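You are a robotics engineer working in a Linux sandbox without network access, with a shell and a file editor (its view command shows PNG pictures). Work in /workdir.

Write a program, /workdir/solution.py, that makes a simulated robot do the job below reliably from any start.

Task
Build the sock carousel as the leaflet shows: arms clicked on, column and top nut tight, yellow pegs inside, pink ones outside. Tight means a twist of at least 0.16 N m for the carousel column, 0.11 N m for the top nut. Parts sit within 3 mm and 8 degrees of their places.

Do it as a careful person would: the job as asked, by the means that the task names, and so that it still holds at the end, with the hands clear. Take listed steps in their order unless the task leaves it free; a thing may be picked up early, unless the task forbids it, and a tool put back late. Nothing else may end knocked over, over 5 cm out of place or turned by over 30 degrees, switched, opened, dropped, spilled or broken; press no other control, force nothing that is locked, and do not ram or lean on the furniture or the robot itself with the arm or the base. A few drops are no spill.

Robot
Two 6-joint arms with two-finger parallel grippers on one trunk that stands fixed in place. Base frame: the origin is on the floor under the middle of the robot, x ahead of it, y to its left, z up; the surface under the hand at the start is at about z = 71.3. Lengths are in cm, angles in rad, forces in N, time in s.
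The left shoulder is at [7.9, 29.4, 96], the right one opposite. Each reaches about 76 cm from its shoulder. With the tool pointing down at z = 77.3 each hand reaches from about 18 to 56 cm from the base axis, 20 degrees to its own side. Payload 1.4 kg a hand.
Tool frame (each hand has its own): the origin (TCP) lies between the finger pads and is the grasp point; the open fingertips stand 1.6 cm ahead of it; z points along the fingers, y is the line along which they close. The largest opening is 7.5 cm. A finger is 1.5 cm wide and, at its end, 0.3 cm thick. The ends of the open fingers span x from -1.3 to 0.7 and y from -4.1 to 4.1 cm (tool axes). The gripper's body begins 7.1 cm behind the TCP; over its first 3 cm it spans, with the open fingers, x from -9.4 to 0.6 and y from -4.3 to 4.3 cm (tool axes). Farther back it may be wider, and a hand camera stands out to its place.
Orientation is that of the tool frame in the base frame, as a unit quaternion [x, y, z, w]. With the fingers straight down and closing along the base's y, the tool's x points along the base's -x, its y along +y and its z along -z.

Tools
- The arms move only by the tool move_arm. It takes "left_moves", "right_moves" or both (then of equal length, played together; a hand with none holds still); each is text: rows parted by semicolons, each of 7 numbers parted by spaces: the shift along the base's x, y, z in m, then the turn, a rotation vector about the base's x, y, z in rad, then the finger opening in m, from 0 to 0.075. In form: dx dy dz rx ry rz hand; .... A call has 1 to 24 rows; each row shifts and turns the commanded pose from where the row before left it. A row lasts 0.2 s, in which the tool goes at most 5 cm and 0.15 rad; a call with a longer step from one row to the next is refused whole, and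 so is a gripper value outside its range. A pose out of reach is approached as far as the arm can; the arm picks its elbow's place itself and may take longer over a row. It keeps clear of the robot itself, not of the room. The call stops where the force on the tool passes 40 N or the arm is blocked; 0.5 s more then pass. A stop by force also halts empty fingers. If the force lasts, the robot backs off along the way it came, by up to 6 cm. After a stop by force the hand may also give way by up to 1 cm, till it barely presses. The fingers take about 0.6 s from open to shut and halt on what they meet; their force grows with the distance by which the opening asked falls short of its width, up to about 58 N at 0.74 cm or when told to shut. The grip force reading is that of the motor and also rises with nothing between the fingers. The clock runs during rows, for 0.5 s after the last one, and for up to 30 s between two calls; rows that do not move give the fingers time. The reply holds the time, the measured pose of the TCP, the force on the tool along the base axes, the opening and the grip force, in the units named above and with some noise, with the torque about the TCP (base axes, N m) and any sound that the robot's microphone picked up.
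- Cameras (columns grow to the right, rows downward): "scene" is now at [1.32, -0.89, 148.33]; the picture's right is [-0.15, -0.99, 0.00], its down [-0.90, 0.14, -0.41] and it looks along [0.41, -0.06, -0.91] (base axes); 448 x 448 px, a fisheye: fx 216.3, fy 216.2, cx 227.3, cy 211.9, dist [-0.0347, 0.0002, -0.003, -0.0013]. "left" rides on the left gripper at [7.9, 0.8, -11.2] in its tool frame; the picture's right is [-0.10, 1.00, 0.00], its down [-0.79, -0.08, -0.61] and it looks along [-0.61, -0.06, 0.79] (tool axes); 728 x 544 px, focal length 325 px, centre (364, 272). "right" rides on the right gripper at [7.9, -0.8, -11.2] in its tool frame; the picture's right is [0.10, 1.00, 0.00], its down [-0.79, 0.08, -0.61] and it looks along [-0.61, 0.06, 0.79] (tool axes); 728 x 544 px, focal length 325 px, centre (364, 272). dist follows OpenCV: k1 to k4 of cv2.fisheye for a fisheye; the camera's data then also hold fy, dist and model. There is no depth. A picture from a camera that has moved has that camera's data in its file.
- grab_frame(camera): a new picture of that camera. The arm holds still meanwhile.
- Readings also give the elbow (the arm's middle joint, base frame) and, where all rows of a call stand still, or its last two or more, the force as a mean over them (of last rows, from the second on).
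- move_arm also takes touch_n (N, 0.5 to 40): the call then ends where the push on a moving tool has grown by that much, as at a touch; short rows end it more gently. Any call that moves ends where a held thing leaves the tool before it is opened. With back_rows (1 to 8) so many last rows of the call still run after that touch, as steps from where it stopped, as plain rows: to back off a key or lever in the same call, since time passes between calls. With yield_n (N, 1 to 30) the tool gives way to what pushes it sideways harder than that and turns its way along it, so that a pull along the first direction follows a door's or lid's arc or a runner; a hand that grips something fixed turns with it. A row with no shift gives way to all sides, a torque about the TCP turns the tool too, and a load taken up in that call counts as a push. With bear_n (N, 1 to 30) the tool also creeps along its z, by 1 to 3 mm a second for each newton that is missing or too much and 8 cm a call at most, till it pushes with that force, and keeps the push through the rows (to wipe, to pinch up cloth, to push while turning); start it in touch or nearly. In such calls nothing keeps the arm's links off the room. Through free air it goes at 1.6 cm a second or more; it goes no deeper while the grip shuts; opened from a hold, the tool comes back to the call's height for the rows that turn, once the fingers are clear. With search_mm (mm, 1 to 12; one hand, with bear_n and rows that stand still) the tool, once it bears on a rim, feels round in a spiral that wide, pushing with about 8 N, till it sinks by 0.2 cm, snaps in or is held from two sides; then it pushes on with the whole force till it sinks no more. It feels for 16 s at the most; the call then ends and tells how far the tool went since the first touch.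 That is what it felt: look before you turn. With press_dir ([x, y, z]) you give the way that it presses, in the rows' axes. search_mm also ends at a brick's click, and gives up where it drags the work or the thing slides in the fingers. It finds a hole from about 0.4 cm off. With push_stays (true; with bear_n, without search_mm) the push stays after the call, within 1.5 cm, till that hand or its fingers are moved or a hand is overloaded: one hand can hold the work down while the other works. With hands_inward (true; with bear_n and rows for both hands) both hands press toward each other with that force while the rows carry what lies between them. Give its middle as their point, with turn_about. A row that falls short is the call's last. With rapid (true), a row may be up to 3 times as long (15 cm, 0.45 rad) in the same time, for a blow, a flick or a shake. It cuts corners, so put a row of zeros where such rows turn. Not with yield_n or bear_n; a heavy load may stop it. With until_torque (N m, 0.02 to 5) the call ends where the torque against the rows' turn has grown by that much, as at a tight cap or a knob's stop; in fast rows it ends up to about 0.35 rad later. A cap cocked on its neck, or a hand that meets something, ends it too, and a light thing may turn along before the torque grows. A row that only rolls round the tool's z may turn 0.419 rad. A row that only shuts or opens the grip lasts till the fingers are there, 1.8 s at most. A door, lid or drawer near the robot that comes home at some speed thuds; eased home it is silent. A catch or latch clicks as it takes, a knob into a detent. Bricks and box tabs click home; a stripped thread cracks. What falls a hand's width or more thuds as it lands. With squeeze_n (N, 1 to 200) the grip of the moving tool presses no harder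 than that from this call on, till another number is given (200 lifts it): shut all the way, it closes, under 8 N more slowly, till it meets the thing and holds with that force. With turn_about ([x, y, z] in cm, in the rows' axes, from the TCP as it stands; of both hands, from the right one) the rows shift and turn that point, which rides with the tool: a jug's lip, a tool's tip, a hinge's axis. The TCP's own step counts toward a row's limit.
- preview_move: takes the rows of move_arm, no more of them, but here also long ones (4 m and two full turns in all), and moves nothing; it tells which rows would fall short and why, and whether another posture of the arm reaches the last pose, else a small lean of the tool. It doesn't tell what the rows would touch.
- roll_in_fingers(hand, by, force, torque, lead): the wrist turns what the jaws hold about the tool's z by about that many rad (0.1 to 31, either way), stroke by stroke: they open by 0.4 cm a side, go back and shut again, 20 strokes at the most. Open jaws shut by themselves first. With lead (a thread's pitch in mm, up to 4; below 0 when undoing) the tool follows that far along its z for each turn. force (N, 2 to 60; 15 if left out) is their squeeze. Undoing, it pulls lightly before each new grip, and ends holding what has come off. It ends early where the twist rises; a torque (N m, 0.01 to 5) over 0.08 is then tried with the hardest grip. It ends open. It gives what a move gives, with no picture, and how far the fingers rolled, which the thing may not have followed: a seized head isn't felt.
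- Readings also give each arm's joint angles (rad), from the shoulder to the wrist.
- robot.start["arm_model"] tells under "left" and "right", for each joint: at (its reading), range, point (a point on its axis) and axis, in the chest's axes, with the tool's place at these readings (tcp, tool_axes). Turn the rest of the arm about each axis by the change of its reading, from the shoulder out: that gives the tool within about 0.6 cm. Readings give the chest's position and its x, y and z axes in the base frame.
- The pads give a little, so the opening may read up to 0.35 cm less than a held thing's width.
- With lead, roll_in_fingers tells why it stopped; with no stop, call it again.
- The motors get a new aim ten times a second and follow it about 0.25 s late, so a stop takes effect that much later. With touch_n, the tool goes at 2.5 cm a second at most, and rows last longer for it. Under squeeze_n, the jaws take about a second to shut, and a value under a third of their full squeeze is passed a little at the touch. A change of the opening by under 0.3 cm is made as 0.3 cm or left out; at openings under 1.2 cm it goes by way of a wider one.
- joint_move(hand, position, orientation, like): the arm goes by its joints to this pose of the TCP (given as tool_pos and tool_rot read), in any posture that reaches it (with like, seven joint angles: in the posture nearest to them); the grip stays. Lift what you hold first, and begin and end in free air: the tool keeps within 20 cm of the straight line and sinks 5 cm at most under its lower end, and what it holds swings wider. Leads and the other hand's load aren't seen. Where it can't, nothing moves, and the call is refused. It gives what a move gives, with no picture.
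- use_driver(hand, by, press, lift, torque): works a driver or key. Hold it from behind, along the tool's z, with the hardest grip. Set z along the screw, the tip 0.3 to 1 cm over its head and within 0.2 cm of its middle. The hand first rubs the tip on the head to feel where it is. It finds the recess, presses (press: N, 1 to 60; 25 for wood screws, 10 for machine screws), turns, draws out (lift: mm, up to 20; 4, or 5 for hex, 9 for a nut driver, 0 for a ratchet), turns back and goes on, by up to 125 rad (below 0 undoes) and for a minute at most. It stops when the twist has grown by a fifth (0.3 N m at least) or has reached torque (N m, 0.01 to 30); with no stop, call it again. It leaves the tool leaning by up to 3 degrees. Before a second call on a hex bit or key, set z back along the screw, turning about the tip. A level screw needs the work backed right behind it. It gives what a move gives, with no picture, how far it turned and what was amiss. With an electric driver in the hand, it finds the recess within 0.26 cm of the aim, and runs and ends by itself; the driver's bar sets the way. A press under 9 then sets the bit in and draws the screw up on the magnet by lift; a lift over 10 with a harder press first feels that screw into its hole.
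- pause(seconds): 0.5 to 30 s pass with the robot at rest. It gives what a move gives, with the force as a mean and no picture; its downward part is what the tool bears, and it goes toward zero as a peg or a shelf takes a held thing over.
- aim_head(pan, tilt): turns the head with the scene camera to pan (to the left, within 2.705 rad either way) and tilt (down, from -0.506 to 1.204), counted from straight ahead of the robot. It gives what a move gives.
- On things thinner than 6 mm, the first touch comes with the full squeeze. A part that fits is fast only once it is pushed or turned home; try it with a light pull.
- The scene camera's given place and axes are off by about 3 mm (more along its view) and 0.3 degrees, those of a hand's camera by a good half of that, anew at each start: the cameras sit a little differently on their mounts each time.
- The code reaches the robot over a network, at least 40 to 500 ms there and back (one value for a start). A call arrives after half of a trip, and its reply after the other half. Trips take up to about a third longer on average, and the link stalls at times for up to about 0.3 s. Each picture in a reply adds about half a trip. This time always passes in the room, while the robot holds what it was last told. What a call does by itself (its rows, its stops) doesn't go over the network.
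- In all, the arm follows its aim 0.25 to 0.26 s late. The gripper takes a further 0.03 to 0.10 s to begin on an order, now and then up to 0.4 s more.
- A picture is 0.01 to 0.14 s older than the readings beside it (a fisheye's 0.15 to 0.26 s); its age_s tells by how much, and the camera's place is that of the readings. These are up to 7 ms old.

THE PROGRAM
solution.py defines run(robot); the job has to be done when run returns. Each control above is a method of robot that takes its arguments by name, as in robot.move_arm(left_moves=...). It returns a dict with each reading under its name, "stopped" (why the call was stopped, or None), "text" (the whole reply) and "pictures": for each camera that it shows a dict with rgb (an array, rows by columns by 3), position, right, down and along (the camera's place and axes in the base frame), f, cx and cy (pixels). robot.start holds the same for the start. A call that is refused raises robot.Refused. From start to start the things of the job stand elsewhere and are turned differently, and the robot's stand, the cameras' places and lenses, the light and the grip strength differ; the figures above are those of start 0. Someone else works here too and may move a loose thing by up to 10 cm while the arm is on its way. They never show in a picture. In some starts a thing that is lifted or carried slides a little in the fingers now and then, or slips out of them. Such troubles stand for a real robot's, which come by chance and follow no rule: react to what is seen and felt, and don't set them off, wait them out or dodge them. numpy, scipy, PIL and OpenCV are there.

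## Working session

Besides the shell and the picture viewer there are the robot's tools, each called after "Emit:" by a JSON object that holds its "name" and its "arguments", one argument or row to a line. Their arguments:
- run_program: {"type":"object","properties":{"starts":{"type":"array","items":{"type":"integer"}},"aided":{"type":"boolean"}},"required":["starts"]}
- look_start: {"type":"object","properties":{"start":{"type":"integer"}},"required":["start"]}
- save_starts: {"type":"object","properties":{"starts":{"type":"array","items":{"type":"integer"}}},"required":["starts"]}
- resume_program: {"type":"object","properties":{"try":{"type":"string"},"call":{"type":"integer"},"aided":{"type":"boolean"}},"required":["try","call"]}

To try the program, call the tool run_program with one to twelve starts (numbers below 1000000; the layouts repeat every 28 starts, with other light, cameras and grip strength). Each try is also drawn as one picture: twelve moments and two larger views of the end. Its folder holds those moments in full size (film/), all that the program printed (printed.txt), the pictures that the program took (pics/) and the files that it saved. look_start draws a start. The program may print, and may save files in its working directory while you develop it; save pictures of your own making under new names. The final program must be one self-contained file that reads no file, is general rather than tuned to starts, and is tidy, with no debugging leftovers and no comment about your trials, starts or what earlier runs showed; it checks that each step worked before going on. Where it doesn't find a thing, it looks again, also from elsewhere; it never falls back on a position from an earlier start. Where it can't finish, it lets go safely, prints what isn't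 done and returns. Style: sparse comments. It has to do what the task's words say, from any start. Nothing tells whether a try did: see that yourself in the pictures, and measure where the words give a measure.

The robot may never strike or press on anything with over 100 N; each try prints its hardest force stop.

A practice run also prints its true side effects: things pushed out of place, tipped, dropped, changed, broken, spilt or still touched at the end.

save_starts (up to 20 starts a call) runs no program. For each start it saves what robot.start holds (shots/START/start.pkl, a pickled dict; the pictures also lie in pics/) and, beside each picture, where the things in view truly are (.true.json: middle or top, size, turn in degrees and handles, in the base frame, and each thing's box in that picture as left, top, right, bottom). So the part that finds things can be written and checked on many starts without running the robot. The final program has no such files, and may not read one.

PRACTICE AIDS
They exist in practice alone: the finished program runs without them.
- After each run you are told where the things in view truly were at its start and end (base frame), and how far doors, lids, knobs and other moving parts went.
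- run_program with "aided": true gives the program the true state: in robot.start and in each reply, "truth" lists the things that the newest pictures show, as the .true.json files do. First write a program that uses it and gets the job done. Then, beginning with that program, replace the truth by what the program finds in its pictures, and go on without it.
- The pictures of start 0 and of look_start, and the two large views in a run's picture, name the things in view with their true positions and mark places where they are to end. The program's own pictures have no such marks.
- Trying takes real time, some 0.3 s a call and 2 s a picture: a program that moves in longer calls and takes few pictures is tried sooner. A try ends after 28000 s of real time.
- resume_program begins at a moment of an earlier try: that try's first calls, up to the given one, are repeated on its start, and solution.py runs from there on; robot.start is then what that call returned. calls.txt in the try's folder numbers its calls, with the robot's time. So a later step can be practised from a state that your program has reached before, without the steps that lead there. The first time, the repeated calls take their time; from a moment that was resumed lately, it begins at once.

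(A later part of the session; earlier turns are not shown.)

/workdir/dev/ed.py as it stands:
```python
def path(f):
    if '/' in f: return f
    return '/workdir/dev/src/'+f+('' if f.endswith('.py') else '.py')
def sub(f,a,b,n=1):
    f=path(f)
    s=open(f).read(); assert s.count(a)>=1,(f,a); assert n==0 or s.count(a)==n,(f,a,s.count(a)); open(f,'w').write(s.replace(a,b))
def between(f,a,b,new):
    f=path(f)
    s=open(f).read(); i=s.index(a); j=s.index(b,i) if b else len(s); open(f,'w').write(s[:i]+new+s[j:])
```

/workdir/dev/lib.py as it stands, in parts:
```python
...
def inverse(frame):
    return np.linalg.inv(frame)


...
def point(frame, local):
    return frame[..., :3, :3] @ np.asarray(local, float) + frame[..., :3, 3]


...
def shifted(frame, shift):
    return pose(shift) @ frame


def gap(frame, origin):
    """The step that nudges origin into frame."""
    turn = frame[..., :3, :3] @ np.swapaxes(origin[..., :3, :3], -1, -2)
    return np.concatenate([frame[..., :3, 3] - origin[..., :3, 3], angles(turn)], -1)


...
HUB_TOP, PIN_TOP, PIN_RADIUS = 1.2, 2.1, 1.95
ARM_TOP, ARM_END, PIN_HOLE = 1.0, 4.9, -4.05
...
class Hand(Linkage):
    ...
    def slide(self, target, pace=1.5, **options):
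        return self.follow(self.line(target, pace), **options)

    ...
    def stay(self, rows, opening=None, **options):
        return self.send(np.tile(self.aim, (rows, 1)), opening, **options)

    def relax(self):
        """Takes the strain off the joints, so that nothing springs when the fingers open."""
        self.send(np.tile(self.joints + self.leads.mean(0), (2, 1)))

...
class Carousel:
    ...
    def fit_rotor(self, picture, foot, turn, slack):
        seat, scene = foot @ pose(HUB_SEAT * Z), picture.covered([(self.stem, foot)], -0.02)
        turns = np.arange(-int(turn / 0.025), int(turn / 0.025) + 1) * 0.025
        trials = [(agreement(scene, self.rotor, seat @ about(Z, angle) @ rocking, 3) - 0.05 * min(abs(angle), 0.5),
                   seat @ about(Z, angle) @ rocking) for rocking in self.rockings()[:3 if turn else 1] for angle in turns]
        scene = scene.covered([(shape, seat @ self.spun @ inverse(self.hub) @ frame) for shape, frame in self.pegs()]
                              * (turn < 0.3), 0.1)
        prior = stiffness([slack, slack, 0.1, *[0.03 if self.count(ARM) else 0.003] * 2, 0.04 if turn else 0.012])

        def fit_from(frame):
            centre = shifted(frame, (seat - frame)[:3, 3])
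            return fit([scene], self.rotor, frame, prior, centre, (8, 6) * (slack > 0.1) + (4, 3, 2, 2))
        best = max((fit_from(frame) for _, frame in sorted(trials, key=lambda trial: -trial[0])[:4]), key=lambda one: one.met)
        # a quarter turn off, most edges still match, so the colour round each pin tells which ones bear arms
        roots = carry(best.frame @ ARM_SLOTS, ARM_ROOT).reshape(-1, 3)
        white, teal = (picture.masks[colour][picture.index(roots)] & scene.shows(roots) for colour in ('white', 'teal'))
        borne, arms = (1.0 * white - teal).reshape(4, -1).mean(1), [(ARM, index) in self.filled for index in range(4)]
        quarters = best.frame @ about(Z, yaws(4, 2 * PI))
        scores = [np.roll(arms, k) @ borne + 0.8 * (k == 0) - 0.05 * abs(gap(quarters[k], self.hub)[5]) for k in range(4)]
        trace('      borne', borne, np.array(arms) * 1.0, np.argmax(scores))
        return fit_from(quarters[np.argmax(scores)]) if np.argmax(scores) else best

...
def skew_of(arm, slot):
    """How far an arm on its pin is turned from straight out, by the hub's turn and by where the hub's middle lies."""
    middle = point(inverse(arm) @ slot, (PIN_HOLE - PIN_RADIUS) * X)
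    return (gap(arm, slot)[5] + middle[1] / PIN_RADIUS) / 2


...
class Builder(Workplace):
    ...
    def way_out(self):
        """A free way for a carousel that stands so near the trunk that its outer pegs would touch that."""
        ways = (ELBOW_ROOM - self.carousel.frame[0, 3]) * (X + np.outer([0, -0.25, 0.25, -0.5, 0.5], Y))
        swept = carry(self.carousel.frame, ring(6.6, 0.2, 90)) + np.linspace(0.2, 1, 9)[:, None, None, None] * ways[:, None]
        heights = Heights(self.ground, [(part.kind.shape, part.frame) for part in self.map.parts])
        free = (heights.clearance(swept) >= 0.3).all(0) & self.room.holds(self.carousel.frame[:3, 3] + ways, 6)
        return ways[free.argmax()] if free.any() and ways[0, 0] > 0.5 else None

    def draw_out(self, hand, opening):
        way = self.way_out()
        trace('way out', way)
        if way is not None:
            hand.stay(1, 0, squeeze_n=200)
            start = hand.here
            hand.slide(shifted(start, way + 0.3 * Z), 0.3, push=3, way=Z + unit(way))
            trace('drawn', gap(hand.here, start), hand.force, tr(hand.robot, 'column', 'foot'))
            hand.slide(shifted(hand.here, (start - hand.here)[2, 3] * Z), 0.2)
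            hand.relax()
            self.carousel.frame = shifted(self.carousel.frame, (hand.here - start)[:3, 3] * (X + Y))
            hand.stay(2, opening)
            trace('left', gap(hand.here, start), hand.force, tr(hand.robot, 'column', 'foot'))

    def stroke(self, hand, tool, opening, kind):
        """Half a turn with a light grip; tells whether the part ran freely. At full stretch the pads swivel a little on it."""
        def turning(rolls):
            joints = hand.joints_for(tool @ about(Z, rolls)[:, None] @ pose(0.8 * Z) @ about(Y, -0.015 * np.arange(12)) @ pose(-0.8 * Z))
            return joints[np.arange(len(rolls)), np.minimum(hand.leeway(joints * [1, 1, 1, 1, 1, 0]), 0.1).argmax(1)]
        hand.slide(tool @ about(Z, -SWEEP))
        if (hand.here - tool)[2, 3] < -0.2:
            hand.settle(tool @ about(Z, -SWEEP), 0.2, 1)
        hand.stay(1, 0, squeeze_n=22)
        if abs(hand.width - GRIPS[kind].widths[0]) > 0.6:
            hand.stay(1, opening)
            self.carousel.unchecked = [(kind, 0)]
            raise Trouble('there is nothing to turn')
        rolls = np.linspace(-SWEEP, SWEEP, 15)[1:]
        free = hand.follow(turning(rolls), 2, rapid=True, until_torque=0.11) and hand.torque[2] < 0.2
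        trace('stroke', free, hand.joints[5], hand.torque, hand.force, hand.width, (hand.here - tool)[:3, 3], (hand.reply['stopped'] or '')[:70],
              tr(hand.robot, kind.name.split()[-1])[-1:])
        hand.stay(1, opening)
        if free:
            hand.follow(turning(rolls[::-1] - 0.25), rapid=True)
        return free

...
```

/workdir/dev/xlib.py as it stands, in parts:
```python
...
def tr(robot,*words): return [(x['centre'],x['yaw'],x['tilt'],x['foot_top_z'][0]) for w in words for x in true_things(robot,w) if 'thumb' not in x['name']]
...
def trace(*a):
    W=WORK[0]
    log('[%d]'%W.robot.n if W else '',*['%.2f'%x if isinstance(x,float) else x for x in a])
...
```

```bash
cd /workdir && cat > /tmp/e.py <<'E'
from ed import *
sub('h_build','''    """How far an arm on its pin is turned from straight out, by the hub's turn and by where the hub's middle lies."""
    middle = point(inverse(arm) @ slot, (PIN_HOLE - PIN_RADIUS) * X)
    return (gap(arm, slot)[5] + middle[1] / PIN_RADIUS) / 2
''','''    """How far an arm on its pin is turned from straight out, by where the hub's middle lies and by the hub's turn.
    The latter counts only as far as it agrees, since the fingers may hide the pins."""
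    skew = point(inverse(arm) @ slot, (PIN_HOLE - PIN_RADIUS) * X)[1] / PIN_RADIUS
    return skew + np.clip(gap(arm, slot)[5] - skew, -0.04, 0.04) / 2
''')
sub('h_build','''        trace('      borne', borne, np.array(arms) * 1.0, np.argmax(scores))\n''','')
between('h_build','    def draw_out(self, hand, opening):','    def stroke(self','''    def draw_out(self, hand, opening):
        """Lifts the carousel a little by the part just tightened and sets it down at the end of its way out."""
        way = self.way_out()
        trace('way out', way)
        if way is None:
            return
        hand.stay(1, 0, squeeze_n=200)
        start = hand.here
        for weight in (4, 7, 10, 13):
            hand.slide(shifted(start, Z), 0.3, push=weight, way=Z)
            trace('raised', weight, gap(hand.here, start), hand.force, tr(hand.robot, 'column', 'foot'))
            if (hand.here - start)[2, 3] > 0.7:
                hand.slide(shifted(start, way + Z), 0.5, push=weight, way=Z)
                break
        trace('drawn', gap(hand.here, start), hand.force, tr(hand.robot, 'column', 'foot'))
        way = (hand.here - start)[:3, 3] * (X + Y)
        for share in (1, 0.5, 0):
            hand.slide(shifted(start, way), 0.2, push=share * weight, way=Z)
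            trace('lowered', gap(hand.here, start), hand.force, hand.heard, tr(hand.robot, 'column', 'foot'))
        hand.relax()
        self.carousel.frame = shifted(self.carousel.frame, way)
        hand.stay(2, opening)
        trace('left', gap(hand.here, start), hand.force, tr(hand.robot, 'column', 'foot'))

''')
E
dev/py /tmp/e.py; cat dev/go; sed -n 1,200p dev/build.py | tail -75; dev/go 67.81 132 "W.attempt(W.next_step); W.attempt(W.next_step)"
```

```text
#!/bin/bash
# dev/go [RUN CALL [code]] : build solution.py that resumes from a saved state (or runs from the start)
cd /workdir
if [ -n "$1" ]; then d=$(ls -d runs/$(printf %03d ${1%%.*})_start$( [[ $1 == *.* ]] && echo ${1##*.} || echo '*')); echo $d; boot="robot,W=boot(robot,'/workdir/$d/state_$2.pkl')"; else boot="robot=Logged(robot); W=WORK[0]=Builder(robot)"; fi
cat > /tmp/main.py <<EOT
def run(robot):
    $boot
    try:
        ${3:-W.build()}
    except Exception: traceback.print_exc(file=sys.stdout)
    robot.save()
EOT
python3 dev/build.py dev/devrun.py dev/xlib.py /tmp/x.py /tmp/main.py && python3 -c "import solution" && python3 -m pyflakes solution.py 2>/dev/null | head
import glob,sys,types
def source(extra=()):
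    return ''.join(open(f).read() for f in sorted(glob.glob('/workdir/dev/src/[a-z]_*.py'))+list(extra))
def module():
    open('/workdir/dev/lib.py','w').write(source())
if __name__=='__main__':
    module(); open('/workdir/solution.py','w').write(source(sys.argv[1:]).rstrip()+'\n')
runs/067_start81
```

```bash
cd /workdir && dev/go 67.81 132 "W.attempt(W.next_step)"
```

```text
runs/067_start81
```

Emit:
{"name": "resume_program", "arguments": {
  "try": "067_start81",
  "call": 132,
  "aided": true
}}

```text
start 81: the program ran to its end; ended at 387 s after 76 calls; force stops 0; side effects: none; picture: runs/068_start81/film.png
truly, at the start (base frame, cm): weighted carousel foot middle [23.6, 21.5, 75.8], turned -43.0 degrees; carousel hub middle [48.9, 9.7, 75.1], turned 156.0 degrees; carousel arm middle [24.4, 6.0, 74.5], turned 133.0 degrees; carousel arm middle [34.8, -4.4, 74.5], turned 164.0 degrees; carousel arm middle [38.2, 4.3, 74.5], turned -51.0 degrees; carousel arm middle [41.5, 8.3, 74.5], turned -45.0 degrees; yellow sock peg middle [36.9, -15.0, 76.6], turned 117.0 degrees; yellow sock peg middle [30.4, 13.3, 76.6], turned -25.0 degrees; yellow sock peg middle [58.7, -17.1, 76.6], turned 142.0 degrees; yellow sock peg middle [42.4, -3.5, 76.6], turned -9.0 degrees; pink sock peg middle [54.2, 2.3, 76.6], turned -78.0 degrees; pink sock peg middle [62.1, 1.3, 76.6], turned -72.0 degrees; pink sock peg middle [61.7, -9.6, 76.6], turned -140.0 degrees; pink sock peg middle [50.0, -20.3, 76.6], turned 99.0 degrees; carousel column middle [36.0, 27.4, 75.6], turned -179.0 degrees; top nut middle [68.1, 5.3, 75.0], turned 16.0 degrees
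truly, at the end (base frame, cm): weighted carousel foot middle [28.6, 21.8, 75.8], turned -44.0 degrees; carousel hub middle [48.9, 9.7, 75.1], turned 156.0 degrees; carousel arm middle [24.4, 6.0, 74.5], turned 133.0 degrees; carousel arm middle [34.8, -4.4, 74.5], turned 164.0 degrees; carousel arm middle [38.2, 4.3, 74.5], turned -51.0 degrees; carousel arm middle [41.5, 8.3, 74.5], turned -45.0 degrees; yellow sock peg middle [48.3, 17.3, 76.7], turned -30.0 degrees; carousel column middle [28.6, 21.8, 82.1], turned 145.0 degrees; top nut middle [68.1, 5.3, 75.0], turned 16.0 degrees; crank grip middle [17.0, 37.5, 75.7], turned 135.0 degrees; carousel leaflet middle [54.0, 30.1, 87.3], turned -44.0 degrees; thumb nut middle [19.3, 44.3, 74.7], turned 135.0 degrees; spacer sleeve middle [23.7, 49.1, 76.3], turned -45.0 degrees; thumb nut middle [15.2, 48.4, 74.7], turned 135.0 degrees; spacer sleeve middle [19.8, 53.0, 76.3], turned -45.0 degrees; peg block middle [47.4, -8.5, 75.2], turned -45.0 degrees
```

```bash
cd /workdir && grep -h "way out\|drawn\|] left\|raised\|lowered" runs/068_start*/trace.txt | cut -c1-260; tail -2 runs/068_start81/trace.txt | cut -c1-200
```

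```text
[196] way out [4.4 0.  0. ]
[198] raised 4 [-0.43  0.43  0.26  0.02  0.01  0.  ] [  1.1  -0.2 -13.8] [([23.2, 21.9, 82.3], 145.0, 2, 76.3), ([23.1, 22.1, 76.0], -44.0, 2, 73.9)]
[199] raised 7 [-0.29  0.33  0.48  0.02  0.   -0.  ] [  1.5   0.3 -13.8] [([23.4, 21.9, 82.5], 145.0, 1, 76.6), ([23.4, 22.0, 76.2], -44.0, 1, 74.2)]
[200] raised 10 [ 0.08  0.14  0.87  0.01 -0.   -0.  ] [ -0.3  -1.4 -15.3] [([23.7, 21.6, 82.9], 145.0, 1, 77.0), ([23.8, 21.7, 76.6], -44.0, 1, 74.7)]
[201] drawn [ 4.5   0.14  0.97  0.   -0.01 -0.  ] [ -4.    0.5 -12.6] [([28.2, 21.7, 83.0], 145.0, 1, 77.1), ([28.2, 21.7, 76.7], -44.0, 1, 74.8)]
[202] lowered [ 4.86  0.25  0.22  0.   -0.01 -0.  ] [ 0.4 -0.8 -9.6]  [([28.4, 21.8, 82.3], 145.0, 1, 76.4), ([28.5, 21.8, 76.0], -44.0, 1, 74.1)]
[203] lowered [ 4.84  0.2   0.13  0.   -0.01 -0.  ] [ 1.   2.  -4.6]  [([28.5, 21.8, 82.2], 145.0, 1, 76.3), ([28.6, 21.8, 75.9], -44.0, 1, 74.0)]
[204] lowered [ 4.79  0.23  0.08  0.   -0.01 -0.  ] [2.7 2.7 3.5]  [([28.5, 21.8, 82.2], 145.0, 1, 76.3), ([28.6, 21.8, 75.9], -44.0, 1, 74.0)]
[206] left [ 4.92  0.32  0.07  0.01 -0.02 -0.  ] [ 0.03 -0.04 -0.4 ] [([28.6, 21.8, 82.1], 145.0, 0, 76.2), ([28.6, 21.8, 75.8], -44.0, 0, 74.0)]
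[204] lowered [ 4.79  0.23  0.08  0.   -0.01 -0.  ] [2.7 2.7 3.5]  [([28.5, 21.8, 82.2], 145.0, 1, 76.3), ([28.6, 21.8, 75.9], -44.0, 1, 74.0)]
[206] left [ 4.92  0.32  0.07  0.01 -0.02 -0.  ] [ 0.03 -0.04 -0.4 ] [([28.6, 21.8, 82.1], 145.0, 0, 76.2), ([28.6, 21.8, 75.8], -44.0, 0, 74.0)]
```

```bash
cd /workdir && sed -i 's/for weight in (4, 7, 10, 13):/for weight in (7, 10, 13):/' dev/src/h_build.py && dev/go 67.81 132 "globals()['ELBOW_ROOM']+=1.6; W.attempt(W.next_step)"
```

```text
runs/067_start81
```

Emit:
{"name": "resume_program", "arguments": {
  "try": "067_start81",
  "call": 132,
  "aided": true
}}

```text
start 81: the program ran to its end; ended at 384 s after 74 calls; force stops 0; side effects: none; picture: runs/069_start81/film.png
truly, at the start (base frame, cm): weighted carousel foot middle [23.6, 21.5, 75.8], turned -43.0 degrees; carousel hub middle [48.9, 9.7, 75.1], turned 156.0 degrees; carousel arm middle [24.4, 6.0, 74.5], turned 133.0 degrees; carousel arm middle [34.8, -4.4, 74.5], turned 164.0 degrees; carousel arm middle [38.2, 4.3, 74.5], turned -51.0 degrees; carousel arm middle [41.5, 8.3, 74.5], turned -45.0 degrees; yellow sock peg middle [36.9, -15.0, 76.6], turned 117.0 degrees; yellow sock peg middle [30.4, 13.3, 76.6], turned -25.0 degrees; yellow sock peg middle [58.7, -17.1, 76.6], turned 142.0 degrees; yellow sock peg middle [42.4, -3.5, 76.6], turned -9.0 degrees; pink sock peg middle [54.2, 2.3, 76.6], turned -78.0 degrees; pink sock peg middle [62.1, 1.3, 76.6], turned -72.0 degrees; pink sock peg middle [61.7, -9.6, 76.6], turned -140.0 degrees; pink sock peg middle [50.0, -20.3, 76.6], turned 99.0 degrees; carousel column middle [36.0, 27.4, 75.6], turned -179.0 degrees; top nut middle [68.1, 5.3, 75.0], turned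 16.0 degrees
truly, at the end (base frame, cm): weighted carousel foot middle [30.1, 21.6, 75.8], turned -44.0 degrees; carousel hub middle [48.9, 9.7, 75.1], turned 156.0 degrees; carousel arm middle [24.4, 6.0, 74.5], turned 133.0 degrees; carousel arm middle [34.8, -4.4, 74.5], turned 164.0 degrees; carousel arm middle [38.2, 4.3, 74.5], turned -51.0 degrees; carousel arm middle [41.5, 8.3, 74.5], turned -45.0 degrees; yellow sock peg middle [48.3, 17.3, 76.7], turned -30.0 degrees; carousel column middle [30.1, 21.6, 82.1], turned 144.0 degrees; top nut middle [68.1, 5.3, 75.0], turned 16.0 degrees; crank grip middle [17.0, 37.5, 75.7], turned 135.0 degrees; carousel leaflet middle [54.0, 30.1, 87.3], turned -44.0 degrees; axle cap middle [26.2, 43.8, 74.7], turned 135.0 degrees; thumb nut middle [19.3, 44.3, 74.7], turned 135.0 degrees; spacer sleeve middle [23.7, 49.1, 76.3], turned -45.0 degrees; thumb nut middle [15.2, 48.4, 74.7], turned 135.0 degrees; spacer sleeve middle [19.8, 53.0, 76.3], turned -45.0 degrees
```

```bash
cd /workdir && grep -h "way out\|drawn\|] left\|raised\|lowered" runs/069_start*/trace.txt | cut -c1-200; awk -F'[][]' '$2>=445 && $2<=690' runs/067_start81/trace.txt | grep -v "borne\|   miss" | cut -c1-200
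```

```text
[195] way out [6.01 0.   0.  ]
[197] raised 7 [-0.2   0.24  0.53  0.01  0.01  0.  ] [  0.1   0.4 -14.6] [([23.4, 21.7, 82.6], 144.0, 1, 76.6), ([23.4, 21.8, 76.2], -44.0, 1, 74.3)]
[198] raised 10 [ 0.01  0.06  0.89  0.   -0.01 -0.  ] [ -0.2   0.1 -14.6] [([23.7, 21.6, 83.0], 144.0, 1, 77.0), ([23.7, 21.6, 76.6], -44.0, 1, 74.7)]
[199] drawn [ 6.05  0.04  0.97  0.   -0.01  0.  ] [ -4.4  -0.2 -12.6] [([29.7, 21.5, 83.0], 144.0, 1, 77.1), ([29.8, 21.5, 76.7], -44.0, 1, 74.8)]
[200] lowered [ 6.42  0.03  0.17  0.   -0.01 -0.  ] [-0.5 -0.3 -9.9]  [([30.0, 21.5, 82.2], 144.0, 1, 76.3), ([30.1, 21.5, 75.9], -44.0, 1, 74.0)]
[201] lowered [ 6.33  0.11  0.11  0.   -0.01  0.  ] [ 0.9  0.1 -4.9]  [([30.0, 21.6, 82.2], 144.0, 1, 76.3), ([30.1, 21.6, 75.9], -44.0, 1, 74.0)]
[202] lowered [ 6.32  0.09  0.05  0.   -0.01  0.  ] [2.  1.9 1.4]  [([30.0, 21.6, 82.2], 144.0, 1, 76.3), ([30.1, 21.6, 75.9], -44.0, 1, 74.0)]
[204] left [ 6.48  0.13  0.06  0.   -0.02  0.  ] [-0.11  0.13 -0.25] [([30.1, 21.6, 82.1], 144.0, 0, 76.2), ([30.1, 21.6, 75.8], -44.0, 0, 74.0)]
   [448] met 0.78/54 0.81/514 dz -0.01 spun [-0.03 -0.05 -0.02] [ 0.2  0.1 44.3] [(-136.0, 0)] 
[448] inspect arm 2 0.04 met 0.99 122.00 colour 0.91 1.00
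[448] unseen 0
[448] move nut 8.98 left [0.8] [0.32] [0.] None [67.81  5.09 75.  ]
[450] confirm nut 0.76 83.99 0.85 1.00 [-0.1  -0.07 -0.01  0.   -0.    0.19] [-0.04  0.02  0.02]
[454] drag from [-0.42  0.23 -0.61  0.01  0.02  0.  ] [-0.1  0.4  1.8] [([68.1, 5.3, 75.0], 16.0, 0, 74.0)]
[455] drag to [ 2.81 -1.33  0.02 -0.   -0.   -0.  ] [-7.2  3.8  2.1] [ 2.72 -1.27  0.  ]
[457] dragged [([70.3, 4.2, 75.0], 14.0, 0, 74.0)]
[457] move nut 11.22 left [0.91] [0.41] [0.] None [70.07  3.87 75.  ]
[459] confirm nut 0.72 86.09 0.73 1.00 [-0.11  0.13  0.1   0.    0.   -0.03] [-0.24  0.07  0.1 ]
[463] drag from [-0.55  0.19 -0.81  0.01  0.03 -0.  ] [-8.   2.6  2.9] [([70.7, 4.1, 75.0], 14.0, 0, 74.0)]
[464] drag to [ 2.01  1.19 -1.73  0.01  0.04  0.  ] [-7.9  2.   2.2] [1.12 0.42 0.  ]
[466] dragged [([73.4, 3.9, 75.0], 9.0, 0, 74.0)]
[466] move nut 4.83 left [0.91] [0.41] [2.85] 0 [71.06  4.31 75.  ]
[469] confirm nut 0.85 82.49 0.68 1.00 [ 1.65 -0.41 -0.26  0.   -0.   -0.03] [ 1.02 -0.27 -0.26]
[473] confirm nut 0.75 86.07 0.65 1.00 [ 0.47 -0.37  0.09  0.   -0.   -0.06] [-0.54  0.17  0.09]
[474] pick miss [ 1.61 -0.51 -0.94  0.    0.01  0.  ]
[474] TROUBLE the fingers do not get round the nut 
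[476] move nut 11.15 left [0.91] [0.41] [2.85] 0 [71.06  4.31 75.  ]
[479] confirm nut 0.92 82.10 0.71 1.00 [ 2.01 -0.72  0.06 -0.   -0.    0.03] [-0.01  0.    0.  ]
[479] TROUBLE the nut is not where it was 
[481] clearings 30.57 31.33
[481] move nut 61.47 right [0.99] [0.49] [0.] None [73.12  3.58 75.  ]
[487] confirm nut 0.86 85.53 1.00 1.00 [ 0.04  0.02 -0.01  0.    0.   -0.03] [ 0.01 -0.   -0.01]
[489] drag from [-0.32 -0.1  -0.6  -0.01  0.02  0.  ] [-6.1 -1.7  1.9] [([73.4, 3.9, 75.0], 9.0, 0, 74.0)]
[490] drag to [-2.52  5.39 -0.95 -0.02  0.03  0.  ] [-8.8 -5.2  3.6] [-2.06  5.63  0.  ]
[492] dragged [([73.4, 3.9, 75.0], 9.0, 0, 74.0)]
[492] TROUBLE the nut does not follow the fingertips 
[492] clearings 32.03 32.17
[492] move nut 62.75 right [0.99] [0.49] [0.] None [73.73  3.91 75.  ]
[495] confirm nut 0.76 84.46 1.00 1.00 [-0.01  0.54 -0.06 -0.   -0.    0.02] [ 0.    0.03 -0.03]
[499] drag from [ 0.14  0.21  0.69  0.   -0.01  0.  ] [-6.6 -2.6  2.8] [([73.5, 4.1, 75.0], 9.0, 0, 74.0)]
[500] drag to [-3.59  4.65 -1.19 -0.01  0.01 -0.  ] [ 8.7  3.9 -4.3] [-3.31  5.    0.  ]
[502] dragged [([72.8, 6.7, 75.0], -2.0, 0, 74.0)]
[502] clearings 37.70 38.02
[502] move nut 66.45 left [0.91] [0.41] [0.] None [72.77  7.26 74.99]
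[508] confirm nut 0.57 85.00 0.68 1.00 [-0.39 -0.74 -0.13 -0.   -0.   -0.09] [ 0.09 -0.08 -0.13]
[511] drag from [-0.18  0.2  -0.22  0.01  0.01  0.01] [-7.1  3.3  4. ] [([73.0, 6.7, 75.0], -2.0, 0, 74.0)]
[512] drag to [-3.52  1.18 -2.02  0.01  0.03 -0.01] [ 7.6 -3.5 -1.5] [-1.12  0.42  0.  ]
[514] dragged [([71.6, 7.2, 75.0], -2.0, 0, 74.0)]
[514] clearings 33.60 33.91
[514] move nut 61.06 right [0.99] [0.49] [0.] None [71.44  7.64 74.99]
[520] confirm nut 0.74 84.49 1.00 1.00 [ 0.07 -0.12 -0.2   0.   -0.   -0.01] [ 0.01  0.05 -0.04]
[522] drag from [-0.39 -0.33 -1.03 -0.01  0.03 -0.  ] [-7.9 -4.8  4. ] [([71.6, 7.2, 75.0], -2.0, 0, 74.0)]
[523] drag to [-1.59  2.56 -1.01 -0.01  0.02 -0.  ] [-3.  -2.4  2.2] [-1.24  2.73  0.  ]
[525] dragged [([71.8, 8.1, 75.0], -3.0, 0, 74.0)]
[525] clearings 37.32 37.13
[525] move nut 64.36 left [0.91] [0.41] [0.] None [71.73  8.75 75.  ]
[531] confirm nut 0.30 27.26 0.00 0.16 [ 0.28 -0.15  0.02  0.   -0.    0.04] [-0.02  0.01  0.02]
[531] TROUBLE the nut is not where it was 
[537] search nut 0 1
[542] search nut 1 1
[542] clearings 36.56 36.47
[542] move nut 63.89 left [0.91] [0.41] [0.] None [71.94  8.13 75.  ]
[547] confirm nut 0.33 86.00 0.30 1.00 [-0.18 -0.3  -0.02  0.    0.    0.02] [ 0.01 -0.01 -0.02]
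[547] TROUBLE the nut is not where it was 
[547] clearings 36.55 36.69
[547] move nut 63.97 left [0.91] [0.41] [0.] None [71.92  8.13 75.  ]
[549] confirm nut 0.43 85.00 0.24 1.00 [-0.05 -0.28 -0.07  0.   -0.    0.05] [ 0.05 -0.04 -0.07]
[549] TROUBLE the nut is not where it was 
[555] search nut 0 1
[561] search nut 0 1
[563] search nut 1 1
[563] clearings 34.27 34.41
[563] move nut 62.01 right [0.99] [0.49] [0.] None [72.03  7.99 75.  ]
[565] confirm nut 0.75 83.94 1.00 1.00 [ 0.19  0.3  -0.08 -0.   -0.    0.01] [ 0.01  0.05 -0.04]
[567] drag from [-0.32 -0.23 -0.79 -0.01  0.02 -0.  ] [-7.2 -5.3  3.1] [([71.8, 8.1, 75.0], -3.0, 0, 74.0)]
[568] drag to [-0.83  1.36 -0.75 -0.01  0.01 -0.01] [-5.5 -4.1  3.6] [-0.99  2.83  0.  ]
[570] dragged [([71.8, 8.5, 75.0], -4.0, 0, 74.0)]
[570] clearings inf inf
[570] TROUBLE no hand can take hold of the nut 
[572] clearings inf inf
[572] TROUBLE no hand can take hold of the nut 
[579] search nut 1 1
[579] clearings 41.37 41.55
[579] move nut 69.11 left [0.91] [0.41] [0.] None [72.55  8.63 75.01]
[585] confirm nut 0.28 29.26 0.00 0.21 [ 0.47 -0.33  0.06  0.   -0.    0.01] [-0.07  0.04  0.06]
[585] TROUBLE the nut is not where it was 
[594] search nut 1 1
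[594] clearings 38.51 38.49
[594] move nut 66.45 left [0.91] [0.41] [0.] None [72.56  8.4  75.01]
[596] confirm nut 0.19 85.00 0.00 1.00 [-0.03  0.04 -0.05  0.    0.    0.03] [ 0.04 -0.03 -0.05]
[596] TROUBLE the nut is not where it was 
[605] search nut 0 1
[607] search nut 0 1
[612] search nut 1 1
[612] clearings 38.61 38.52
[612] move nut 66.31 left [0.91] [0.41] [0.] None [72.52  8.34 75.01]
[618] confirm nut 0.21 85.00 0.00 1.00 [ 0.11  0.17 -0.02  0.    0.   -0.01] [ 0.01 -0.01 -0.02]
[618] TROUBLE the nut is not where it was 
[627] search nut 1 1
[627] clearings 38.55 38.48
[627] move nut 65.98 left [0.91] [0.41] [0.] None [72.51  8.32 75.01]
[633] confirm nut 0.38 85.00 0.13 1.00 [-0.23 -0.17 -0.07  0.    0.    0.05] [ 0.05 -0.04 -0.07]
[633] TROUBLE the nut is not where it was 
[642] search nut 1 1
[642] clearings 37.57 37.79
[642] move nut 65.48 left [0.91] [0.41] [0.] None [72.48  8.29 75.01]
[648] confirm nut 0.60 34.26 0.32 0.32 [-0.15 -0.08 -0.02  0.    0.    0.02] [ 0.03 -0.01 -0.02]
[650] drag from [-0.18  0.1  -0.21  0.01  0.01  0.  ] [-3.6  2.   2.4] [([71.8, 8.5, 75.0], -4.0, 0, 74.0)]
[651] drag to [-3.51  1.69 -1.93  0.02  0.04  0.  ] [ 6.7 -4.6 -0.9] [-1.07  0.55  0.  ]
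[653] dragged [([70.6, 9.1, 75.0], -4.0, 0, 74.0)]
[653] clearings inf inf
[653] move nut 63.06 left [0.99] [0.49] [0.] None [71.14  8.93 75.01]
[656] confirm nut 0.88 48.00 0.86 0.58 [-0.14 -0.15 -0.05  0.   -0.    0.  ] [ 0.04 -0.02 -0.05]
[660] drag from [-0.2   0.23 -0.29  0.01  0.01  0.01] [-5.8  4.6  4.4] [([70.6, 9.2, 75.0], -4.0, 0, 74.0)]
[661] drag to [-3.72 -0.16 -2.11  0.04  0.04  0.01] [ 8.  -3.4 -1.6] [-1.14 -0.37  0.  ]
[663] dragged [([69.2, 9.2, 75.0], -3.0, 0, 74.0)]
[663] move nut 13.19 left [0.91] [0.41] [0.] None [69.74  8.77 75.01]
[667] confirm nut 0.30 29.00 0.07 0.19 [-0.22  0.09 -0.02  0.    0.   -0.02] [ 0.02 -0.01 -0.02]
[667] TROUBLE the nut is not where it was 
[676] search nut 1 1
[676] move nut 11.66 left [0.99] [0.49] [0.] None [69.72  8.98 75.01]
[678] confirm nut 0.72 27.00 0.57 0.16 [-0.14  0.    0.01 -0.   -0.    0.04] [-0.01  0.01  0.01]
[682] drag from [-0.05  0.01 -0.06 -0.   -0.    0.  ] [-7.1  4.2  3.7] [([69.3, 9.1, 75.0], -3.0, 0, 74.0)]
[683] drag to [-2.71 -5.26  0.1  -0.   -0.   -0.  ] [-7.8  5.1  4.1] [-2.81 -5.3   0.  ]
[685] dragged [([67.2, 5.8, 75.0], -6.0, 0, 74.0)]
[685] move nut 3.12 left [0.8] [0.32] [2.85] 0 [67.68  5.32 75.  ]
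[688] confirm nut 0.80 83.94 0.72 1.00 [-0.03  0.24  0.13  0.   -0.    0.04] [ 0.01  0.   -0.  ]
```

```bash
cd /workdir && sed -n '/def access/,$p' dev/src/g_job.py; grep -n "HANDLES" -A14 dev/src/e_space.py | head -60
```

```text
    def access(hand, frames, grips, heights, picking, rise=4.0):
        """For each grip, the cost of the best of these part poses (inf if none can be served), and that pose."""
        tools = (frames[:, None] @ grips.frames).reshape(-1, 4, 4)
        ways = -6 * tools[:, :3, 2] if picking else np.tile(rise * Z, (len(tools), 1))
        joints = hand.joints_for(shifted(tools[:, None], ways[:, None] * np.array([[0], [0.25], [0.6], [1]])))
        leeway = hand.leeway(joints).min(1).reshape(len(frames), -1)
        joints = joints.reshape(*leeway.shape, 4, 6)
        guess = 0.04 / np.maximum(leeway, 1e-3) + 0.1 * (joints[..., 0, 4:] ** 2).sum(-1) + 0.1 / (joints[..., 2].min(-1) - 0.3) ** 2
        for failure in hand.failures:
            guess += 6 * np.exp(-(length(joints[..., 0, :] - failure) / 0.3) ** 2)
        guess[leeway < 0.015] = np.inf
        if picking or not grips.widths.any():
            guess += 2.5 * (heights.clearance(carry(tools, SIGHT_LINES)) == 0).reshape(guess.shape)
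        costs = np.full(len(grips.widths), np.inf)
        chosen = np.zeros(len(costs), int)
        for k, opening in enumerate(grips.openings(1.8 if picking else 1.1)):
            points = hand_points(opening, pad_points(grips.widths[k]))
            order = np.argsort(guess[:, k])[:np.isfinite(guess[:, k]).sum()]
            order = order[heights.clearance(carry(tools.reshape(*leeway.shape, 4, 4)[order, k], points)) > 0]
            for batch in np.array_split(order, len(order) // 6 + 1):
                if len(batch) and guess[batch[0], k] + 0.15 < costs[k]:
                    room = heights.arm_clearance(hand, joints[batch, k], points).min(1)
                    total = np.where(room > 0, guess[batch, k] + 0.3 / (room + 0.05), np.inf)
                    if total.min() < costs[k]:
                        costs[k], chosen[k] = total.min(), batch[total.argmin()]
        return costs, frames[chosen]

    def free_spots(self, heights, radius):
        """Places on the table with room round them, those in easy reach of both arms first."""
        room = cv2.distanceTransform(np.uint8(heights.top <= TABLE), cv2.DIST_L2, 5)[::5, ::5] * heights.STEP
        spots = np.c_[np.argwhere(room > -1) * 5 * heights.STEP + heights.CORNER, np.full(room.size, TABLE)]
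        reach = np.array([length((spots - hand.shoulder[:3, 3])[:, :2]) for hand in self.hands])
        score = np.minimum(room.ravel(), radius + 4) - 0.2 * np.abs(reach.min(0) - 36) - 0.1 * reach.max(0)
        score -= 0.5 * np.maximum(0, 28 - spots[:, 0])
        score[(room.ravel() < radius + 0.5) | (reach.min(0) > 56) | ~self.room.holds(spots, radius + 1.5)] = -np.inf
        chosen = []
        while np.isfinite(score.max()) and len(chosen) < 14:
            chosen.append(spots[score.argmax()])
            score[length(spots - chosen[-1]) < 5] = -np.inf
        return chosen

    def stages(self, kind, source, heights):
        """Poses in which a part from source can be set down on the way: standing, or lying as it does."""
        here = point(source, kind.shape.middle)
        rests = [rest for rest, _, _ in kind.rests if rest[2, 2] > 0.9 or abs(rest[2, :3] @ source[2, :3]) > 0.7]
        spots = self.free_spots(heights, 2.5) + [here] * bool(self.room.holds(here, 3))
        shape = cloud(kind.shape, 0.8)
        for spot in spots:
            for rest in rests:
                upright = rest[2, 2] > 0.9
                for yaw in yaws(1 if upright and kind in (COLUMN, HUB, NUT) else 12, 2 * PI)[:6 if upright and kind.fold == 2 else 12]:
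                    frame = lying_at(kind, rest, yaw, spot)
                    points = carry(frame, shape)
                    if heights.clearance(points + 0.2 * Z) >= 1 and self.room.holds(points, 1.5).all():
                        yield frame

    def pick_costs(self, hand, part, grips, heights):
        """Like access; a peg or a lying column may also be gripped askew, since the pads turn it true."""
        sources, levels = variants(part.kind, part.frame), np.round(point(grips.frames, 0.9 * Z)[:, 2]) * (not part.upright)
        costs, chosen = self.access(hand, sources, grips, heights, True)
        fees = (1.3, 3.5, 7, 9)[:4 if grips is PEG_CARRIES else 2]
        fees = fees if part.kind in PEGS.values() else (5, 7) * (part.kind is COLUMN and not part.upright)
        for (turn, fee), level in product(zip((0.3, 0.5, 0.65, 0.8), fees), set(levels[grips.widths < 5])):
            if (costs + grips.costs).min() > fee + 1:
                rows, pivot = np.flatnonzero((levels == level) & (grips.widths < 5)), point(part.frame, level * Z)
                frames = np.vstack([pose(pivot, side * turn * Z) @ pose(-pivot) @ sources for side in (-1, 1)])
                askew, turned = self.access(hand, frames, grips[rows], heights, True)
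                better = askew + fee < costs[rows]
                costs[rows[better]], chosen[rows[better]] = askew[better] + fee, turned[better]
        return costs, chosen

    def direct(self, part, ends, heights):
        """The moves that take a part straight to one of the ends, which are moves without a source."""
        for hand in self.hands:
            own = [end for end in ends if end.hand is hand]
            if own:
                grips = sum((end.grip for end in own[1:]), own[0].grip)
                for end, cost, source in zip(own, *self.pick_costs(hand, part, grips, heights)):
                    if np.isfinite(cost):
                        yield replace(end, cost=end.cost + cost, part=part, source=source)

    def holds_on(self, part, heights):
        """For each hand, the best grips that it can take on a part where it lies, with their costs and sources."""
        grips = (PEG_CARRIES if part.kind in PEGS.values() and part.upright
                 else EDGE_GRIPS if part.kind.on_edge(part.frame) else CARRIES[part.kind])
        for hand in self.hands:
            costs, sources = self.pick_costs(hand, part, grips, heights)
            order = np.argsort(costs + grips.costs)[:min(10, np.isfinite(costs).sum())]
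            if len(order):
                yield hand, grips[order], (costs + grips.costs)[order], sources[order]

    def detours(self, part, onward):
        """Moves that set a part down elsewhere; onward gives the cost of going on from a pose."""
        kind, heights = part.kind, self.heights(part)
        holds = list(self.holds_on(part, heights))
        stages = list(self.stages(kind, part.frame, heights)) if holds else []
        moves, fee = [], DETOUR - 0.3 + 3 * (kind in PEGS.values())
        for index in self.random.permutation(len(stages))[:150]:
            options = []
            for hand, grips, costs, sources in holds:
                down, targets = self.access(hand, variants(kind, stages[index]), grips, heights, False)
                k = np.argmin(costs + 2 * down)
                options.append(Move(fee + costs[k] + 2 * down[k], part, hand, grips[[k]], sources[k], targets[k]))
            move = min(options, key=lambda option: option.cost)
            if np.isfinite(move.cost):
                moves.append(replace(move, cost=move.cost + onward(move.target)))
            if sum(move.cost < FAR for move in moves) >= 10:
                break
        return moves

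    def remoteness(self, place):
        return abs(min(length((place - hand.shoulder[:3, 3])[:2]) for hand in self.hands) - 42)

    def drags(self, part, heights):
        """Moves that slide a part over the table with the shut fingertips; a peg is laid down by that."""
        if part.kind not in HANDLES or part.perched:
            return
        body, points = carry(part.frame, cloud(part.kind.shape, 0.8)) + 0.2 * Z, hand_points(0)
        ways = outward(yaws(16, 2 * PI) + heading(part.frame[:3, 0]))[:, None] * np.arange(1, 13)[:, None]
        swept = body + ways[:, :, None]
        free = (heights.clearance(swept) >= np.minimum(0.1 * np.arange(1, 13), 0.6)) & self.room.holds(swept, 0).all(-1)
        for hand, handle in product(self.hands, HANDLES[part.kind]):
            grips, spots = handle.grips, carry(part.frame, handle.spots)
            for spot in spots[(spots[:, 2] > part.middle[2] + 0.2 * (not part.upright)) & (handle.upright == part.upright)]:
                inward = (part.middle - spot) * (X + Y)
                behind, beside = ways[:, 0] @ unit(inward), length(np.cross(ways[:, 0], inward))
                rows = np.flatnonzero(free[:, 2] & ((behind > 0) & (beside < 1) | (not handle.hooks)))
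                if not len(rows) or length((spot - hand.shoulder[:3, 3])[:2]) > 79:
                    continue
                costs, sources = self.access(hand, pose(spot) @ about(Z, yaws(24, 2 * PI)), grips, heights, False)
                for k in np.argsort(costs + grips.costs)[:min(2, np.isfinite(costs).sum())]:
                    joints = hand.joints_for(shifted(sources[k] @ grips.frames[k], ways[rows] - 0.4 * handle.hooks * Z))
                    room = np.minimum.accumulate(heights.arm_clearance(hand, joints, points) * free[rows], 1)
                    for row, step in np.argwhere(room > 0):
                        if step + 1 in handle.spans:
                            cost = handle.cost + costs[k] + grips.costs[k] + 0.3 / (room[row, step] + 0.05)
                            cost += (1 - handle.share) * (3 - behind[rows[row]] + self.random.random())
                            target = shifted(sources[k], ways[rows[row], step])
                            yield Move(cost, part, hand, grips[[k]], sources[k], target, handle=handle)

    def shifts(self, part, onward):
        """The most promising drags, with the cost of going on."""
        best = {}
        for move in sorted(self.drags(part, self.heights(part)), key=lambda option: -option.cost):
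            best[tuple(np.round(move.way, 1))] = move
        moves = sorted(best.values(), key=lambda move: move.cost + 0.3 * self.remoteness(part.middle + move.way))
        moves = [replace(move, cost=move.cost + onward(shifted(part.frame, move.way))) for move in moves[:24]]
        return [move for move in moves if move.cost < FAR or self.remoteness(part.middle + move.way) < max(self.remoteness(part.middle), 18)]

    def outlook(self, part):
        """A function that tells how hard the part is to grip in a pose, once all is gone but the finished carousel."""
        heights = Heights(self.ground, [(ENVELOPE, self.carousel.frame)] + [(BLOCK.shape, block.frame) for block in self.map.of(BLOCK)])
        return lambda frame: min((costs[0] for _, _, costs, _ in self.holds_on(replace(part, frame=frame), heights)), default=FAR)

    def clearings(self, part):
        """Moves that take a neighbour out of the way of a part that no hand can get at."""
        def effort(*gone):
            heights = self.heights(part, *gone)
            gains = ((move, self.remoteness(part.middle) - self.remoteness(part.middle + move.way)) for move in self.drags(part, heights))
            return min([costs[0] for _, _, costs, _ in self.holds_on(part, heights)]
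                       or [FAR + move.cost - gain for move, gain in gains if gain > 1] or [np.inf])
        blockers = [other for other in self.map.parts if other is not part and other.kind in GRIPS
                    and length(other.middle - part.middle) < 24]
        least = effort(*blockers)
        trace('clearings', least, effort())
        if effort() <= least + 3:
            return []
        for other in sorted(blockers, key=lambda other: -length(other.middle - part.middle)):
            if effort(*(rest for rest in blockers if rest is not other)) <= least + 3:
                blockers.remove(other)
        moves = []
        for other in blockers:
            outlook = self.outlook(other)
            moves += self.detours(other, lambda frame: outlook(frame) + max(0, 22 - length(frame[:3, 3] - part.middle)))
        return moves


DETOUR, SPIN, FAR = 2.0, 1.2, 30.0
BERTH = Shape().solid(*rounded_box((1.4, 1.1, 1.0), 0.6, PEG_TOP - 0.65))
ENVELOPE = Shape().solid(ring(11.3, 0), ring(11.3, 15))
225:HANDLES = {HUB: [Handle(np.array([HUB_TOP * Z]), TOUCHES, (3, 6, 9, 12)), Handle(ring(0.9, HUB_TOP + 0.3, 6), LONG_TOUCHES, (3,), 0.6)],
226-           NUT: [Handle(ring(2.0, NUT_TOP - 0.4, 12), LONG_TOUCHES, (3, 6), push=0.8, hooks=True),
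227-                 Handle(ring(0.7, NUT_TOP, 8), LONG_TOUCHES, (3,), 0.4)],
228-           ARM: [Handle(np.array([(0, 2.4, 0.55), (0, -2.4, 0.55), (6.4, 0, 0.55), (-6.4, 0, 0.55)]), LONG_TOUCHES, (4, 7, 10),
229-                        push=0.8, hooks=True),
230-                 Handle(np.outer(list(PEG_HOLES.values()), X) + ARM_TOP * Z, TOUCHES, (3, 6), cost=6)],
231-           **dict.fromkeys(PEGS.values(), [Handle(np.array([PEG_TOP * Z]), FLAT_TOUCHES, (6,), push=1.5, cost=15),
232-                                           Handle(ring(0.5, 3, 4), FLAT_TOUCHES, (3,), 0.6, 1.5, cost=8, upright=False)])}
233-
234-
235-@dataclass
236-class Move:
237-    """Carrying a part with one grip from source to target; index is its slot, unless it is only set down again."""
238-    cost: float
239-    part: Part
```

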